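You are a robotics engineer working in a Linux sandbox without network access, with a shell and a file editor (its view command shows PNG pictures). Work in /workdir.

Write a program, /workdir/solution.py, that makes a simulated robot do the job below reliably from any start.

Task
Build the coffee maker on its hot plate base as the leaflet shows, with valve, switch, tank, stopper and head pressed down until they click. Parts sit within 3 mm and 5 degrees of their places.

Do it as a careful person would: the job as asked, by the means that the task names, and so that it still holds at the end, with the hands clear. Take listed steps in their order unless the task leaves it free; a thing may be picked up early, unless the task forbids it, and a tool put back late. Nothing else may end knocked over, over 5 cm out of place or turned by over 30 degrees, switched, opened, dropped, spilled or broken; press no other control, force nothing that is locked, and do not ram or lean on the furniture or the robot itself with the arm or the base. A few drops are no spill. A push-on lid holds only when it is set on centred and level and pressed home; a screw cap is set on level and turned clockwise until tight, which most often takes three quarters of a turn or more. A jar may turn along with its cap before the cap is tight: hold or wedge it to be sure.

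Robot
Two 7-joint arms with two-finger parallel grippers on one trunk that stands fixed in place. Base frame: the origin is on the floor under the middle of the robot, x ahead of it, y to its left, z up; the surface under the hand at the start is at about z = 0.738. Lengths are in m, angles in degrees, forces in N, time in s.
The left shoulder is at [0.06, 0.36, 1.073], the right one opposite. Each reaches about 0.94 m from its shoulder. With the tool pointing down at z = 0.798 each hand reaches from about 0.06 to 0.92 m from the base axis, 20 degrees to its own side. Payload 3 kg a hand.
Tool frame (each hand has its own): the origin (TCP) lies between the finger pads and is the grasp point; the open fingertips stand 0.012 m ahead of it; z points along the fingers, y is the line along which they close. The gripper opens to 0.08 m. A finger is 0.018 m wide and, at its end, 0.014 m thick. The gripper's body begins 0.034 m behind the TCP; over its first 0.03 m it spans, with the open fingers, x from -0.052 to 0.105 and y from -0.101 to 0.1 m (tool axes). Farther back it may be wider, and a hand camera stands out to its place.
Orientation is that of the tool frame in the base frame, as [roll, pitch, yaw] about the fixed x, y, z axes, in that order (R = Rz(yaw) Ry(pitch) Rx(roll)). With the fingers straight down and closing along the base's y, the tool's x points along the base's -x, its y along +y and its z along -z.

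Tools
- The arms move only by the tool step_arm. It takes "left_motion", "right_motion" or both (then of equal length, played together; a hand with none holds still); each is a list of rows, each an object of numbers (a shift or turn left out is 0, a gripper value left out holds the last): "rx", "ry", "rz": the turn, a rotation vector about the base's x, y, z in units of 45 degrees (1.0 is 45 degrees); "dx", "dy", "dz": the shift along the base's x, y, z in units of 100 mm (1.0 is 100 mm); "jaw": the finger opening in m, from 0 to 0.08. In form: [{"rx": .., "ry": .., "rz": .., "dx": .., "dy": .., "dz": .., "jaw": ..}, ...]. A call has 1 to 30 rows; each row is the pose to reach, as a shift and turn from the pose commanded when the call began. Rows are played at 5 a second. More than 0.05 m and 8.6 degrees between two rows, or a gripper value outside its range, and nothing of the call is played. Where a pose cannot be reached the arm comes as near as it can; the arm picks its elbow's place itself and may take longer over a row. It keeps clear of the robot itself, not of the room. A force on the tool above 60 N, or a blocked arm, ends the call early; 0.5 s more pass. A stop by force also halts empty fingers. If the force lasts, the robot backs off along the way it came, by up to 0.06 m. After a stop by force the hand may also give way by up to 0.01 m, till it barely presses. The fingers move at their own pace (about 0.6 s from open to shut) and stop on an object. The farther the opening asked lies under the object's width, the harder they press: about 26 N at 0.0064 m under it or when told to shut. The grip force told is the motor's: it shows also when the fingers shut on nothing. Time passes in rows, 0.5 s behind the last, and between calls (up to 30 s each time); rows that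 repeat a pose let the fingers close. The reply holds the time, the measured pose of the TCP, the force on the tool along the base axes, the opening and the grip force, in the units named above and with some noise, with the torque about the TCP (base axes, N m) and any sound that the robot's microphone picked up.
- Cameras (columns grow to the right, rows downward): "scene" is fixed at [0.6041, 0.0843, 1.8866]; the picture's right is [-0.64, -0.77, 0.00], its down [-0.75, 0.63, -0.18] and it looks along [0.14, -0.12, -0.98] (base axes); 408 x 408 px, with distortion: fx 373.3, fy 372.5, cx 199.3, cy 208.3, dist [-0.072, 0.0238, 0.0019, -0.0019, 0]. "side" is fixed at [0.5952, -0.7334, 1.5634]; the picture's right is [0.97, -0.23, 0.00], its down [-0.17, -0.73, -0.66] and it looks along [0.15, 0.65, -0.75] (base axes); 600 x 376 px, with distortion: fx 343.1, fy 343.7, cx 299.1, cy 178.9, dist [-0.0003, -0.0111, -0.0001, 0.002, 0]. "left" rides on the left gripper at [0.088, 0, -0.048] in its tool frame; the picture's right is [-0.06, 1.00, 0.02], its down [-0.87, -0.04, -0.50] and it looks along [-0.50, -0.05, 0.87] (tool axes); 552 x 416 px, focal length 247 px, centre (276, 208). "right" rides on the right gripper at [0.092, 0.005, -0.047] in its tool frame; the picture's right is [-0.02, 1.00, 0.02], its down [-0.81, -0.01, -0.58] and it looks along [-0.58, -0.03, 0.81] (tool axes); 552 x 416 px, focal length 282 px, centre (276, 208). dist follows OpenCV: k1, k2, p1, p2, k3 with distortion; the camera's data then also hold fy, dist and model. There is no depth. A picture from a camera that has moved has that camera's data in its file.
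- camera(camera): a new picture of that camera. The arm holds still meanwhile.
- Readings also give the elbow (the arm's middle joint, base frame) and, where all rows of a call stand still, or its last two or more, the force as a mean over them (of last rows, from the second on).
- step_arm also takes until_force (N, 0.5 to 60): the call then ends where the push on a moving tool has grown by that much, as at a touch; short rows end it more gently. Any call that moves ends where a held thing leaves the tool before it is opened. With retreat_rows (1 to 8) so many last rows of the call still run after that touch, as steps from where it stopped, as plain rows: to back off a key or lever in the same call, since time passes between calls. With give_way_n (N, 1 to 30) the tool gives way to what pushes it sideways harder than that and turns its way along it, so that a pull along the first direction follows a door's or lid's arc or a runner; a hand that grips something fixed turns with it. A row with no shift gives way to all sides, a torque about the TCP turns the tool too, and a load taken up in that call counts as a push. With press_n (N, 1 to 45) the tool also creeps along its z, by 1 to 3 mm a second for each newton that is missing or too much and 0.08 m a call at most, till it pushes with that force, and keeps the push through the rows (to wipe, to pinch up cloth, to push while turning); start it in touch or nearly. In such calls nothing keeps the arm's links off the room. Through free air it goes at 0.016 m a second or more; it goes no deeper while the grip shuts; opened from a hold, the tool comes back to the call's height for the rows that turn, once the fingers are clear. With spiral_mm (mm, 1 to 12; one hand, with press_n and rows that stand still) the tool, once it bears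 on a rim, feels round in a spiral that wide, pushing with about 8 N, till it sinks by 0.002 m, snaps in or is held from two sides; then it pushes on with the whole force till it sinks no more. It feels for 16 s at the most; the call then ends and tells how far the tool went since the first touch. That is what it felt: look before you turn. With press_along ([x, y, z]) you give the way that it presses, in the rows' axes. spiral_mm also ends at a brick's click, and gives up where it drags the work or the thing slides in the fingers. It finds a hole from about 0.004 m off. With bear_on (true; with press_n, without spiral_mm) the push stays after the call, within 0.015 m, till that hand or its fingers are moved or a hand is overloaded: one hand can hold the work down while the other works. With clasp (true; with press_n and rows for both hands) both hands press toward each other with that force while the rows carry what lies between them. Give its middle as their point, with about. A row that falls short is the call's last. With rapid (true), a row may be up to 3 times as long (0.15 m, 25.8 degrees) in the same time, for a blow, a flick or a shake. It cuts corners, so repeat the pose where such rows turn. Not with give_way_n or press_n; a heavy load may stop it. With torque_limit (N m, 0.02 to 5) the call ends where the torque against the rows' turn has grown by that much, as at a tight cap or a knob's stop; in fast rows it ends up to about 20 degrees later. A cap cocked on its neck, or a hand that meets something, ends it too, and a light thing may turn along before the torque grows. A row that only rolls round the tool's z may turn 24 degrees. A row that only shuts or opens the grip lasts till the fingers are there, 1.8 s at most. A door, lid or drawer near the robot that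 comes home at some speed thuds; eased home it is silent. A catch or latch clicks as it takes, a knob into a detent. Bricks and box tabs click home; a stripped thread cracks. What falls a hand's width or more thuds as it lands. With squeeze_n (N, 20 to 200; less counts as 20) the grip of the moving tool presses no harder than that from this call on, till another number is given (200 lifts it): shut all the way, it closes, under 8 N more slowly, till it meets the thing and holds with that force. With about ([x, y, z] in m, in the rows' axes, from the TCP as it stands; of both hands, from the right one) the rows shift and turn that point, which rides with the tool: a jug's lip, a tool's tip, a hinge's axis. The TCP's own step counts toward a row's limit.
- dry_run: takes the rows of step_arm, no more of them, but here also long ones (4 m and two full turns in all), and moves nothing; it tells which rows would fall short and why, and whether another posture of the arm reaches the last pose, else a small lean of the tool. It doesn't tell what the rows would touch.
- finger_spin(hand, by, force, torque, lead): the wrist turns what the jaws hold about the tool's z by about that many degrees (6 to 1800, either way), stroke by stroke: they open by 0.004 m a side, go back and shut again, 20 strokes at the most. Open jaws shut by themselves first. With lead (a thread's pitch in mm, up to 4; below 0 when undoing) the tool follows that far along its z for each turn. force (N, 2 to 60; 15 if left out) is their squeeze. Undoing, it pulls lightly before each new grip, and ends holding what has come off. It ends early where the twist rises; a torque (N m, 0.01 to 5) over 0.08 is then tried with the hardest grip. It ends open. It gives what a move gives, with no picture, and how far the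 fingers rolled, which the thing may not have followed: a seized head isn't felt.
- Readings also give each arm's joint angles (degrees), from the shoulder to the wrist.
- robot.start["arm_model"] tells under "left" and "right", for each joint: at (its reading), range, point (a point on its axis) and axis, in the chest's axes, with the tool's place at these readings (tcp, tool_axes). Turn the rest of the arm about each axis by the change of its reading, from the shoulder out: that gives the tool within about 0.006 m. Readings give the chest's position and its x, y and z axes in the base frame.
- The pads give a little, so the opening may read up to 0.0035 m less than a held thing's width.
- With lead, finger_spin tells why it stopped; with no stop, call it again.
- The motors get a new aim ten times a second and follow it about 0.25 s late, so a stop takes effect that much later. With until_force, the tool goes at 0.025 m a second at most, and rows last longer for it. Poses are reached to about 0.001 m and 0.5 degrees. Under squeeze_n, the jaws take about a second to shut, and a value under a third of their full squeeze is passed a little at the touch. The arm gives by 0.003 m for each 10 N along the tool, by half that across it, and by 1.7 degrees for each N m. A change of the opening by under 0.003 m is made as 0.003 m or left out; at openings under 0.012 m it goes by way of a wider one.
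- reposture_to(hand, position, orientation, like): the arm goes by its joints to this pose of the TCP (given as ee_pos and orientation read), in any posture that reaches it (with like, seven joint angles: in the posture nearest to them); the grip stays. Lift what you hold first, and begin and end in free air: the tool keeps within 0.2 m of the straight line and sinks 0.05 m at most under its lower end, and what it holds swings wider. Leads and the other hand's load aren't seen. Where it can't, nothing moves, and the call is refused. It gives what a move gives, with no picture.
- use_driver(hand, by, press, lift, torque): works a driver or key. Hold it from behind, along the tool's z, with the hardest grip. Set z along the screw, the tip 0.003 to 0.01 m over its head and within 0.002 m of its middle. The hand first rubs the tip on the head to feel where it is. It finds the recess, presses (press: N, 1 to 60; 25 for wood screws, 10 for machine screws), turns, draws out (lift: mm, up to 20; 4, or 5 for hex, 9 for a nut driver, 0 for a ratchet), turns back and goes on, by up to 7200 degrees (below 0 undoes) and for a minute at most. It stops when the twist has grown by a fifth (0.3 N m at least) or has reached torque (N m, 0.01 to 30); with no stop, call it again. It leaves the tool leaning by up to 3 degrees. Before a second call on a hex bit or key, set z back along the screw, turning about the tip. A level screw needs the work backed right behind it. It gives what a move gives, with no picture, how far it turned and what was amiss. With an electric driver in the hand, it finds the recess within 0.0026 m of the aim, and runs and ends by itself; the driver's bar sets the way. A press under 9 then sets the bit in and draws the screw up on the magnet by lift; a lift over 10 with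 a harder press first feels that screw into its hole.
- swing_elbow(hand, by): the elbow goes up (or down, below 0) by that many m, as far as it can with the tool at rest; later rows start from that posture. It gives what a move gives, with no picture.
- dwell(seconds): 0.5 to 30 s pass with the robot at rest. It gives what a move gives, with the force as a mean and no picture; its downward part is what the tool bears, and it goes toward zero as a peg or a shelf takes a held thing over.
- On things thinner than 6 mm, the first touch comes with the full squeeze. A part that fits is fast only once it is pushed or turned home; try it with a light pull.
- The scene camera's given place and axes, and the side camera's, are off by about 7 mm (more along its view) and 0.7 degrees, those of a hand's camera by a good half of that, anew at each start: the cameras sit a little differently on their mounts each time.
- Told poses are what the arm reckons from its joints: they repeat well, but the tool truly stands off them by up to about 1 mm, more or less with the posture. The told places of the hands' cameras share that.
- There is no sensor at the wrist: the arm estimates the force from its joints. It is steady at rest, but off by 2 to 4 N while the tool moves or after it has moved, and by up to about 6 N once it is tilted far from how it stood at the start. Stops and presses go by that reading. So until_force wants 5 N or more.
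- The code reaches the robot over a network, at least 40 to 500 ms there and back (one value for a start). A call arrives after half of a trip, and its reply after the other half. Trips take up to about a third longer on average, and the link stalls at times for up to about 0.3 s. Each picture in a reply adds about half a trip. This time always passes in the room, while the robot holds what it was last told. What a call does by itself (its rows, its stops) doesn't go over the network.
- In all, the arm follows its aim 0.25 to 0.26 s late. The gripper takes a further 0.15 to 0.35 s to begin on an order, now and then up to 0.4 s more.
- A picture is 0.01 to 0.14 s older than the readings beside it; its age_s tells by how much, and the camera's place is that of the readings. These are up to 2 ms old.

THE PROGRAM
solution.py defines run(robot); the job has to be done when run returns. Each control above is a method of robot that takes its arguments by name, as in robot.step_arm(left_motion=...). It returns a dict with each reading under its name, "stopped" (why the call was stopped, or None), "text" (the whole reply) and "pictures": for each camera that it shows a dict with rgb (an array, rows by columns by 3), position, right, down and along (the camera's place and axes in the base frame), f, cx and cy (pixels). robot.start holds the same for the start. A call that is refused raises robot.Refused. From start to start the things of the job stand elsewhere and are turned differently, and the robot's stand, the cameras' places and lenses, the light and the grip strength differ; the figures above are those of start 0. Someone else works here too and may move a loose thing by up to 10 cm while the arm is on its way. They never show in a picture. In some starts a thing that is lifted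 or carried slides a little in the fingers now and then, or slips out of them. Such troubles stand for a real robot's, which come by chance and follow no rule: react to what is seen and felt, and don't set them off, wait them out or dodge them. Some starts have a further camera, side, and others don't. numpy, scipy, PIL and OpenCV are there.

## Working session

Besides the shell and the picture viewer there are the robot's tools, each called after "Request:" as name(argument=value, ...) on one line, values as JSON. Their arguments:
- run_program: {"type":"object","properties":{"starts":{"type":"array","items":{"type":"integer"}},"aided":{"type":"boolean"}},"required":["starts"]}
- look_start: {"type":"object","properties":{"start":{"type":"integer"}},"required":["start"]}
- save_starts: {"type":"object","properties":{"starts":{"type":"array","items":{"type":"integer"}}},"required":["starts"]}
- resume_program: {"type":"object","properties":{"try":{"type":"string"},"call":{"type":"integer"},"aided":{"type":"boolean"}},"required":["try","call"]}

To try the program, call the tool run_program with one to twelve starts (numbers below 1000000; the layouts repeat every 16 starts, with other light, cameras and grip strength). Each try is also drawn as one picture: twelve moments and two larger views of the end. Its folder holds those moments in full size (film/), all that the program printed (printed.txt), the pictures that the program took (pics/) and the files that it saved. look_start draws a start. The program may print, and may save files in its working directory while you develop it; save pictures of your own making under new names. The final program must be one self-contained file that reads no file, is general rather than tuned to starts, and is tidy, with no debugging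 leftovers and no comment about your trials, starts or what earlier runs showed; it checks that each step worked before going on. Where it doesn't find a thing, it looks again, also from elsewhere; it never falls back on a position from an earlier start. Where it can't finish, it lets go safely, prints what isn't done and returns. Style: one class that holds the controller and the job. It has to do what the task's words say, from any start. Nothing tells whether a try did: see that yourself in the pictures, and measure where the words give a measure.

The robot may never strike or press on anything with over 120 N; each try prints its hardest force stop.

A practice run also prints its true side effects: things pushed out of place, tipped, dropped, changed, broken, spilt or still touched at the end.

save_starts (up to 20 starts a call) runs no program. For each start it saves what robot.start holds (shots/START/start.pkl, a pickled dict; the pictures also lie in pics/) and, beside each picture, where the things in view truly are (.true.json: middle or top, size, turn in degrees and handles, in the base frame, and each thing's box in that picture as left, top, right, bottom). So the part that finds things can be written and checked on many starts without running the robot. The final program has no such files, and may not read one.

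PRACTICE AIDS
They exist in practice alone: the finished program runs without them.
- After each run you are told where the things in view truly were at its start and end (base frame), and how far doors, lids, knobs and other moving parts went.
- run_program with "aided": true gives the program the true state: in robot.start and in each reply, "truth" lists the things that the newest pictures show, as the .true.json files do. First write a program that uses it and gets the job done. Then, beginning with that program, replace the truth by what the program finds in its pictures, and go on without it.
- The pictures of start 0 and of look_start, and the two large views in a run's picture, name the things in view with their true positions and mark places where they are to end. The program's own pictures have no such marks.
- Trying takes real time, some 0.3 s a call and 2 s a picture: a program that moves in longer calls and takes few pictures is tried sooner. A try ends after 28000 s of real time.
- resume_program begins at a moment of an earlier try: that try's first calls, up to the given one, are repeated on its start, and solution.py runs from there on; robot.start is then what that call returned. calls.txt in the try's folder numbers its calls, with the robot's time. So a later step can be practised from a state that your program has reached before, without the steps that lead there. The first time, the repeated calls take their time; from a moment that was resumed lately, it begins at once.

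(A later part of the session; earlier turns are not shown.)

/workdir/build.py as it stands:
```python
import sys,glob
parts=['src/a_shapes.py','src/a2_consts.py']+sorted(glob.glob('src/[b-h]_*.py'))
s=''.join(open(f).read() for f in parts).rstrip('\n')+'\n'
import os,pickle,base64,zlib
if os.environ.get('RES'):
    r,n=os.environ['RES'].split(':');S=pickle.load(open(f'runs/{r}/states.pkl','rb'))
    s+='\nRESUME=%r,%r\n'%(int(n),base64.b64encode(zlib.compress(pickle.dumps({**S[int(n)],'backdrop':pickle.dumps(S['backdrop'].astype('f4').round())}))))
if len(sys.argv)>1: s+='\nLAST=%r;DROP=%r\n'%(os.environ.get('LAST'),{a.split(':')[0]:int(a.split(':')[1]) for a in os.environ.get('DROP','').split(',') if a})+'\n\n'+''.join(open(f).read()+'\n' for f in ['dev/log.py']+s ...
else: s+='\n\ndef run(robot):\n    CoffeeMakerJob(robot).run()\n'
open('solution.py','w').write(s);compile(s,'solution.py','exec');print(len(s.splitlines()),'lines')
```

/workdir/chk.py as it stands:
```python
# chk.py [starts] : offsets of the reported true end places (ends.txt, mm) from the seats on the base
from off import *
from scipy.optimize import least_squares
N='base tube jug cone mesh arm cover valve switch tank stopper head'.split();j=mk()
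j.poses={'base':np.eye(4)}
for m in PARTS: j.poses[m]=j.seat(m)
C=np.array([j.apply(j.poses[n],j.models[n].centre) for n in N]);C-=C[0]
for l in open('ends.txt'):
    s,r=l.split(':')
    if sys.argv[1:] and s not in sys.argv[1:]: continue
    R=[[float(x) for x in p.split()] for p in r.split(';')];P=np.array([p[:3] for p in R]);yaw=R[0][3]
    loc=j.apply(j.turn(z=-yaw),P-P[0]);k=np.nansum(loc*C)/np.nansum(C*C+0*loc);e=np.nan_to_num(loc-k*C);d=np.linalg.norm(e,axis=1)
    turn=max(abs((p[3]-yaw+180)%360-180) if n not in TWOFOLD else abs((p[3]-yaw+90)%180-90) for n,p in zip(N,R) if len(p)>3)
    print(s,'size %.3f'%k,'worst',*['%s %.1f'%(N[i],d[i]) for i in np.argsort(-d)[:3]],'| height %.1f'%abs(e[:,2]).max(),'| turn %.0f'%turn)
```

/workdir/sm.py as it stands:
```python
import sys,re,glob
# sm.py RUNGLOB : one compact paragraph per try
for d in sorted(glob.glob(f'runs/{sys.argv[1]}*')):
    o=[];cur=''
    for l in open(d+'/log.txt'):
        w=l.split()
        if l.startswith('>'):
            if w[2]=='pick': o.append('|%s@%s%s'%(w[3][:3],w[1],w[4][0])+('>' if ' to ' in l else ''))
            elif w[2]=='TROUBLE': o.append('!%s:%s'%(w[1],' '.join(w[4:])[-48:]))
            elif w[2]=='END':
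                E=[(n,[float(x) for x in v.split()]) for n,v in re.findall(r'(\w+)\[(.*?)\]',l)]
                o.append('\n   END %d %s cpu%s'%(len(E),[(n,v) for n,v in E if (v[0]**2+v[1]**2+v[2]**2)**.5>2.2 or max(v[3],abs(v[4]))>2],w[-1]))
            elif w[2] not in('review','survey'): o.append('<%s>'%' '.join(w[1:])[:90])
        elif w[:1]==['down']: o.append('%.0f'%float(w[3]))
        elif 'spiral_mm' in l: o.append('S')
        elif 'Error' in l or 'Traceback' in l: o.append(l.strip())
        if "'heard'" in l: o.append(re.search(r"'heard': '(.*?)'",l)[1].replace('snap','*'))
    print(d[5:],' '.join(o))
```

Request:
run_program(starts=[210,211,212,213,214,215])

```text
start 210: the program ran to its end; ended at 1086 s after 553 calls; force stops 0; side effects: none; picture: runs/043_start210/film.png
truly, at the start (base frame, m): hot plate base middle [0.697, 0.011, 0.752], turned -54.0 degrees; riser tube middle [0.884, -0.006, 0.832], turned -92.0 degrees; steel jug middle [0.891, -0.137, 0.777], turned -79.0 degrees; filter cone middle [0.843, -0.333, 0.76], turned -124.0 degrees; mesh filter middle [0.688, -0.413, 0.758], turned -117.0 degrees; spray arm middle [0.6, -0.225, 0.74], turned -98.0 degrees; top cover middle [0.665, 0.365, 0.746], turned -96.0 degrees; inlet valve middle [0.635, 0.19, 0.752], turned -92.0 degrees; rocker switch middle [0.787, -0.193, 0.747], turned -109.0 degrees; water tank middle [0.81, 0.18, 0.808], turned -85.0 degrees; jug stopper middle [0.699, -0.283, 0.744], turned -83.0 degrees; brew head middle [0.826, 0.364, 0.755], turned -91.0 degrees
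truly, at the end (base frame, m): hot plate base middle [0.696, 0.011, 0.752], turned -54.0 degrees; riser tube middle [0.658, 0.063, 0.846], turned 5.0 degrees; steel jug middle [0.728, -0.034, 0.812], turned -54.0 degrees; filter cone middle [0.718, -0.018, 0.904], turned -130.0 degrees; mesh filter middle [0.717, -0.018, 0.906], turned -54.0 degrees; spray arm middle [0.689, 0.02, 0.939], turned -54.0 degrees; top cover middle [0.695, 0.013, 0.957], turned -54.0 degrees; inlet valve middle [0.631, 0.044, 0.766], turned -57.0 degrees; rocker switch middle [0.7, -0.085, 0.764], turned -54.0 degrees; water tank middle [0.658, 0.063, 0.839], turned -54.0 degrees; jug stopper middle [0.717, -0.019, 0.86], turned -47.0 degrees; brew head middle [0.695, 0.013, 0.928], turned -54.0 degrees
valve: it does not slip in
head: the head is not where it was
jug: there is no way to set it right
jug: there is no way to set it right
jug: there is no way to set it right
jug: there is no way to set it right
jug: there is no way to set it right
jug: there is no way to set it right
jug: there is no way to set it right
jug: there is no way to set it right
jug: there is no way to set it right
jug: there is no way to set it right
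Not done: jug

start 211: the program ran to its end; ended at 746 s after 433 calls; force stops 0; side effects: none; picture: runs/043_start211/film.png
truly, at the start (base frame, m): hot plate base middle [0.691, -0.07, 0.757], turned -103.0 degrees; riser tube middle [0.87, -0.08, 0.838], turned -97.0 degrees; steel jug middle [0.743, -0.285, 0.783], turned -98.0 degrees; filter cone middle [0.763, -0.432, 0.765], turned -103.0 degrees; mesh filter middle [0.605, -0.449, 0.763], turned -113.0 degrees; spray arm middle [0.556, -0.296, 0.745], turned -95.0 degrees; top cover middle [0.703, 0.303, 0.751], turned -107.0 degrees; inlet valve middle [0.64, 0.139, 0.757], turned -97.0 degrees; rocker switch middle [0.681, -0.232, 0.752], turned -130.0 degrees; water tank middle [0.795, 0.138, 0.813], turned -111.0 degrees; jug stopper middle [0.655, -0.312, 0.749], turned -117.0 degrees; brew head middle [0.932, 0.293, 0.76], turned -59.0 degrees
truly, at the end (base frame, m): hot plate base middle [0.688, -0.07, 0.757], turned -102.0 degrees; riser tube middle [0.702, -0.006, 0.852], turned -124.0 degrees; steel jug middle [0.676, -0.124, 0.817], turned -102.0 degrees; filter cone middle [0.681, -0.106, 0.91], turned -85.0 degrees; mesh filter middle [0.681, -0.106, 0.912], turned -102.0 degrees; spray arm middle [0.691, -0.058, 0.946], turned -102.0 degrees; top cover middle [0.689, -0.068, 0.963], turned -102.0 degrees; inlet valve middle [0.669, 0.001, 0.771], turned -110.0 degrees; rocker switch middle [0.619, -0.137, 0.769], turned -102.0 degrees; water tank middle [0.702, -0.006, 0.845], turned -102.0 degrees; jug stopper middle [0.68, -0.106, 0.865], turned -129.0 degrees; brew head middle [0.689, -0.068, 0.934], turned -102.0 degrees
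The coffee maker is built.

start 212: the program ran to its end; ended at 752 s after 441 calls; force stops 0; side effects: none; picture: runs/043_start212/film.png
truly, at the start (base frame, m): hot plate base middle [0.728, 0.038, 0.768], turned -78.0 degrees; riser tube middle [0.895, 0.034, 0.847], turned -91.0 degrees; steel jug middle [0.791, -0.192, 0.793], turned -88.0 degrees; filter cone middle [0.777, -0.382, 0.776], turned -71.0 degrees; mesh filter middle [0.613, -0.316, 0.774], turned -79.0 degrees; spray arm middle [0.61, -0.121, 0.756], turned -92.0 degrees; top cover middle [0.731, 0.392, 0.761], turned -94.0 degrees; inlet valve middle [0.642, 0.227, 0.767], turned -91.0 degrees; rocker switch middle [0.728, -0.136, 0.762], turned -53.0 degrees; water tank middle [0.805, 0.243, 0.823], turned -63.0 degrees; jug stopper middle [0.691, -0.219, 0.76], turned -88.0 degrees; brew head middle [0.91, 0.407, 0.771], turned -104.0 degrees
truly, at the end (base frame, m): hot plate base middle [0.726, 0.038, 0.768], turned -78.0 degrees; riser tube middle [0.713, 0.1, 0.861], turned -154.0 degrees; steel jug middle [0.739, -0.018, 0.827], turned -77.0 degrees; filter cone middle [0.735, 0.002, 0.919], turned -30.0 degrees; mesh filter middle [0.734, 0.002, 0.921], turned -78.0 degrees; spray arm middle [0.724, 0.049, 0.955], turned -78.0 degrees; top cover middle [0.726, 0.039, 0.972], turned -77.0 degrees; inlet valve middle [0.68, 0.093, 0.781], turned -79.0 degrees; rocker switch middle [0.691, -0.052, 0.779], turned -78.0 degrees; water tank middle [0.713, 0.1, 0.855], turned -77.0 degrees; jug stopper middle [0.734, 0.001, 0.875], turned -150.0 degrees; brew head middle [0.726, 0.039, 0.943], turned -78.0 degrees
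switch: the jug is not where it was
The coffee maker is built.

start 213: the program ran to its end; ended at 768 s after 395 calls; force stops 0; side effects: none; picture: runs/043_start213/film.png
truly, at the start (base frame, m): hot plate base middle [0.71, 0.087, 0.754], turned -104.0 degrees; riser tube middle [0.862, 0.109, 0.838], turned -85.0 degrees; steel jug middle [0.857, -0.06, 0.78], turned -90.0 degrees; filter cone middle [0.825, -0.278, 0.762], turned -62.0 degrees; mesh filter middle [0.702, -0.329, 0.76], turned -111.0 degrees; spray arm middle [0.602, -0.144, 0.741], turned -88.0 degrees; top cover middle [0.603, 0.486, 0.747], turned -69.0 degrees; inlet valve middle [0.59, 0.274, 0.753], turned -85.0 degrees; rocker switch middle [0.684, -0.048, 0.748], turned -48.0 degrees; water tank middle [0.771, 0.312, 0.812], turned -98.0 degrees; jug stopper middle [0.73, -0.153, 0.745], turned -95.0 degrees; brew head middle [0.819, 0.477, 0.757], turned -84.0 degrees
truly, at the end (base frame, m): hot plate base middle [0.709, 0.087, 0.754], turned -104.0 degrees; riser tube middle [0.726, 0.152, 0.852], turned -40.0 degrees; steel jug middle [0.695, 0.029, 0.816], turned -103.0 degrees; filter cone middle [0.701, 0.049, 0.913], turned -45.0 degrees; mesh filter middle [0.7, 0.048, 0.915], turned -104.0 degrees; spray arm middle [0.712, 0.098, 0.951], turned -104.0 degrees; top cover middle [0.71, 0.088, 0.969], turned -104.0 degrees; inlet valve middle [0.691, 0.161, 0.768], turned -83.0 degrees; rocker switch middle [0.635, 0.018, 0.765], turned -104.0 degrees; water tank middle [0.726, 0.152, 0.845], turned -104.0 degrees; jug stopper middle [0.699, 0.049, 0.867], turned -17.0 degrees; brew head middle [0.71, 0.088, 0.939], turned -104.0 degrees
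The coffee maker is built.

start 214: the program ran to its end; ended at 748 s after 382 calls; force stops 0; side effects: none; picture: runs/043_start214/film.png
truly, at the start (base frame, m): hot plate base middle [0.682, 0.007, 0.758], turned -96.0 degrees; riser tube middle [0.867, 0.001, 0.841], turned -91.0 degrees; steel jug middle [0.638, -0.368, 0.784], turned 73.0 degrees; filter cone middle [0.827, -0.184, 0.767], turned -84.0 degrees; mesh filter middle [0.767, -0.366, 0.765], turned -88.0 degrees; spray arm middle [0.599, -0.207, 0.746], turned -98.0 degrees; top cover middle [0.695, 0.386, 0.752], turned -80.0 degrees; inlet valve middle [0.614, 0.194, 0.758], turned -91.0 degrees; rocker switch middle [0.699, -0.159, 0.753], turned -127.0 degrees; water tank middle [0.761, 0.169, 0.816], turned -86.0 degrees; jug stopper middle [0.711, -0.242, 0.75], turned -119.0 degrees; brew head middle [0.902, 0.381, 0.762], turned -88.0 degrees; leaflet middle [1.054, -0.173, 0.873], turned -90.0 degrees
truly, at the end (base frame, m): hot plate base middle [0.682, 0.006, 0.758], turned -96.0 degrees; riser tube middle [0.688, 0.073, 0.856], turned -129.0 degrees; steel jug middle [0.675, -0.05, 0.82], turned -96.0 degrees; filter cone middle [0.677, -0.032, 0.916], turned -163.0 degrees; mesh filter middle [0.677, -0.032, 0.918], turned -96.0 degrees; spray arm middle [0.683, 0.018, 0.953], turned -96.0 degrees; top cover middle [0.682, 0.008, 0.97], turned -96.0 degrees; inlet valve middle [0.653, 0.076, 0.773], turned -66.0 degrees; rocker switch middle [0.619, -0.071, 0.77], turned -95.0 degrees; water tank middle [0.688, 0.073, 0.849], turned -96.0 degrees; jug stopper middle [0.677, -0.03, 0.87], turned -35.0 degrees; brew head middle [0.681, 0.008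, 0.941], turned -96.0 degrees
The coffee maker is built.

start 215: the program ran to its end; ended at 780 s after 407 calls; force stops 0; side effects: none; picture: runs/043_start215/film.png
truly, at the start (base frame, m): hot plate base middle [0.72, 0.078, 0.752], turned -95.0 degrees; riser tube middle [0.865, 0.077, 0.835], turned -87.0 degrees; steel jug middle [0.812, -0.32, 0.778], turned 169.0 degrees; filter cone middle [0.646, -0.327, 0.761], turned -74.0 degrees; mesh filter middle [0.854, -0.143, 0.759], turned -53.0 degrees; spray arm middle [0.615, -0.134, 0.74], turned -111.0 degrees; top cover middle [0.627, 0.434, 0.746], turned -61.0 degrees; inlet valve middle [0.599, 0.251, 0.752], turned -87.0 degrees; rocker switch middle [0.582, 0.008, 0.747], turned -76.0 degrees; water tank middle [0.724, 0.257, 0.81], turned -89.0 degrees; jug stopper middle [0.728, -0.187, 0.744], turned -94.0 degrees; brew head middle [0.819, 0.474, 0.756], turned -88.0 degrees
truly, at the end (base frame, m): hot plate base middle [0.721, 0.078, 0.752], turned -95.0 degrees; riser tube middle [0.727, 0.145, 0.849], turned -48.0 degrees; steel jug middle [0.715, 0.02, 0.814], turned -95.0 degrees; filter cone middle [0.718, 0.041, 0.908], turned 175.0 degrees; mesh filter middle [0.718, 0.041, 0.91], turned -95.0 degrees; spray arm middle [0.722, 0.091, 0.945], turned -96.0 degrees; top cover middle [0.722, 0.08, 0.963], turned -95.0 degrees; inlet valve middle [0.693, 0.147, 0.766], turned -78.0 degrees; rocker switch middle [0.659, 0.001, 0.764], turned -95.0 degrees; water tank middle [0.727, 0.144, 0.842], turned -95.0 degrees; jug stopper middle [0.717, 0.04, 0.863], turned -55.0 degrees; brew head middle [0.721, 0.08, 0.933], turned -95.0 degrees
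The coffee maker is built.
```

```bash
cd /workdir && export OMP_NUM_THREADS=1; cat >> ends.txt <<'E'
210: 696 11 752 -54;658 63 846;728 -34 812 -54;718 -18 904;717 -18 906 -54;689 20 939 -54;695 13 957 -54;631 44 766;700 -85 764 -54;658 63 839 -54;717 -19 860;695 13 928 -54
211: 688 -70 757 -102;702 -6 852;676 -124 817 -102;681 -106 910;681 -106 912 -102;691 -58 946 -102;689 -68 963 -102;669 1 771;619 -137 769 -102;702 -6 845 -102;680 -106 865;689 -68 934 -102
212: 726 38 768 -78;713 100 861;739 -18 827 -77;735 2 919;734 2 921 -78;724 49 955 -78;726 39 972 -77;680 93 781;691 -52 779 -78;713 100 855 -77;734 1 875;726 39 943 -78
213: 709 87 754 -104;726 152 852;695 29 816 -103;701 49 913;700 48 915 -104;712 98 951 -104;710 88 969 -104;691 161 768;635 18 765 -104;726 152 845 -104;699 49 867;710 88 939 -104
214: 682 6 758 -96;688 73 856;675 -50 820 -96;677 -32 916;677 -32 918 -96;683 18 953 -96;682 8 970 -96;653 76 773;619 -71 770 -95;688 73 849 -96;677 -30 870;681 8 941 -96
215: 721 78 752 -95;727 145 849;715 20 814 -95;718 41 908;718 41 910 -95;722 91 945 -96;722 80 963 -95;693 147 766;659 1 764 -95;727 144 842 -95;717 40 863;721 80 933 -95
E
python3 chk.py 210 211 212 213 214 215; ls runs/043_start210/pics/*.png | sort -V | tail -3; python3 build.py dev/x3.py
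```

```text
210 size 0.955 worst mesh 1.8 jug 1.5 cone 1.5 | height 1.1 | turn 0
211 size 0.962 worst jug 1.7 switch 1.4 mesh 1.4 | height 1.0 | turn 0
212 size 0.951 worst jug 1.6 cone 1.4 valve 1.1 | height 0.7 | turn 1
213 size 1.002 worst cone 1.5 switch 1.1 tank 1.0 | height 0.7 | turn 1
214 size 0.992 worst stopper 2.9 jug 2.6 valve 1.4 | height 0.7 | turn 1
215 size 0.983 worst mesh 1.5 cone 1.5 arm 1.5 | height 0.7 | turn 1
runs/043_start210/pics/598_right.png
runs/043_start210/pics/600_right.png
runs/043_start210/pics/603_right.png
1849 lines
```

Request:
run_program(starts=[210], aided=true)

```text
start 210: the program ran to its end; ended at 805 s after 389 calls; force stops 0; side effects: none; picture: runs/044_start210/film.png
truly, at the start (base frame, m): hot plate base middle [0.697, 0.011, 0.752], turned -54.0 degrees; riser tube middle [0.884, -0.006, 0.832], turned -92.0 degrees; steel jug middle [0.891, -0.137, 0.777], turned -79.0 degrees; filter cone middle [0.843, -0.333, 0.76], turned -124.0 degrees; mesh filter middle [0.688, -0.413, 0.758], turned -117.0 degrees; spray arm middle [0.6, -0.225, 0.74], turned -98.0 degrees; top cover middle [0.665, 0.365, 0.746], turned -96.0 degrees; inlet valve middle [0.635, 0.19, 0.752], turned -92.0 degrees; rocker switch middle [0.787, -0.193, 0.747], turned -109.0 degrees; water tank middle [0.81, 0.18, 0.808], turned -85.0 degrees; jug stopper middle [0.699, -0.283, 0.744], turned -83.0 degrees; brew head middle [0.826, 0.364, 0.755], turned -91.0 degrees
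truly, at the end (base frame, m): hot plate base middle [0.697, 0.01, 0.752], turned -54.0 degrees; riser tube middle [0.659, 0.062, 0.846], turned 6.0 degrees; steel jug middle [0.73, -0.036, 0.812], turned -54.0 degrees; filter cone middle [0.72, -0.02, 0.904], turned -132.0 degrees; mesh filter middle [0.72, -0.02, 0.906], turned -53.0 degrees; spray arm middle [0.691, 0.018, 0.939], turned -54.0 degrees; top cover middle [0.697, 0.011, 0.957], turned -54.0 degrees; inlet valve middle [0.632, 0.042, 0.766], turned -56.0 degrees; rocker switch middle [0.702, -0.086, 0.764], turned -54.0 degrees; water tank middle [0.659, 0.062, 0.839], turned -54.0 degrees; jug stopper middle [0.719, -0.021, 0.86], turned -47.0 degrees; brew head middle [0.696, 0.011, 0.928], turned -54.0 degrees
The coffee maker is built.
```

```bash
cd /workdir && python3 sm.py 044 | cut -c1-700; grep -B5 "review jug" runs/044*/log.txt | grep -v "#" | cut -c1-110 | head -24
```

```text
044_start210 |swi@32r * 1 |val@59l 8 4 * |tub@93r -0 |tan@121l 167 1 * |jug@158r 0 <186 nudge jug> |sto@205r 0 * |hea@234l 1 * |con@271r 1 |mes@297r -0 |arm@323r 0 0 |cov@350l -0 
   END 11 [] cpu72
    sight_machine base 0.97 421 [0.3 0.2 0.0 0.0 -0.0 -0.1]
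    sight_tube tube 1.00 50 [-0.0 -0.0 -0.0 0.1 -0.1 -0.0]
    <genexpr> jug 0.84 386 [-0.1 -0.0 -0.0 0.4 -0.2 4.4]
    <genexpr> jug 0.83 379 [-0.2 -0.1 0.1 0.2 -0.3 4.3]
> 186 review jug [-0.3 -0.0 0.2 0.3 -0.2 4.3] true [-0.3 1.5 0.3 0.0 4.0] False
--
    sight_machine base 0.95 385 [-0.3 -0.1 0.0 0.0 -0.0 0.1]
    sight_tube tube 1.00 44 [0.0 -0.0 -0.0 0.0 0.2 -0.0]
    <genexpr> jug 0.81 391 [-0.8 -0.2 -0.4 0.1 0.1 0.1]
    <genexpr> jug 0.82 391 [-0.1 -0.0 -0.1 0.1 0.1 -0.1]
> 205 review jug [0.0 -0.1 0.3 0.1 0.1 -0.1] true [-0.1 0.1 0.3 0.0 -1.0] False
--
    sight_machine base 1.00 31 [0.3 -0.2 0.0 0.0 -0.0 -0.0]
    sight_machine base 0.98 562 [0.4 -0.0 0.0 -0.0 -0.0 0.1]
    sight_tube tube 0.99 134 [-0.0 -0.0 -0.0 0.1 -0.0 -0.0]
    <genexpr> jug 0.81 211 [0.1 -0.3 -0.3 0.8 -0.2 -0.0]
    <genexpr> jug 0.81 211 [0.0 -0.2 -0.3 0.8 -0.2 -0.2]
> 271 review jug [0.1 -0.3 -0.3 0.8 -0.2 -0.2] true [0.1 -0.3 0.3 0.0 0.0] False
--
    sight_machine base 0.89 267 [0.5 0.0 0.0 -0.0 0.0 0.1]
    sight_tube tube 0.00 0 [0.0 0.0 0.0 -0.0 -0.0 0.0]
    <genexpr> jug 0.97 279 [-0.9 -1.3 0.1 -0.1 -0.0 0.3]
    <genexpr> jug 0.95 276 [-0.4 -0.5 -0.0 0.2 -0.2 -0.2]
> 386 review jug [-0.9 -1.6 0.1 -0.1 -0.0 0.1] true [0.1 -0.3 0.3 0.0 0.0] False
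```

```bash
cd /workdir && ls && wc -l src/*.py
```

```text
_lib.py
ad.py
ba.pkl
ba.py
ba2.py
ba3.py
ba_old.pkl
bi.py
build.py
cal0.py
chk.py
crop.py
dev
ends.txt
ev.sh
explib.py
fs.py
gw.py
hb.py
ih.py
lay.py
lg.py
mont.py
mount10.npy
off.py
pics
rect.py
rep.py
runs
rv.py
shots
sl.py
sm.py
solution.py
sp.py
src
src_bak1
src_bak2
src_bak3
src_bak4
src_bak5
st.py
start0
t1.py
t10.py
t11.py
t12.py
t13.py
t14.py
t15.py
t16.py
t17.py
t17b.py
t18.py
t19.py
t2.py
t20.py
t21.py
t22.py
t23.py
t24.py
t25.py
t26.py
t27.py
t28.py
t29.py
t3.py
t30.py
t31.py
t4.py
t5.py
t6.py
t7.py
t8.py
t9.py
tl.py
tplan.py
  107 src/a2_consts.py
  134 src/a_shapes.py
  344 src/b_vision.py
  164 src/c_search.py
  466 src/d_motion.py
  539 src/e_job.py
   16 src/survey0.py
 1770 total
```

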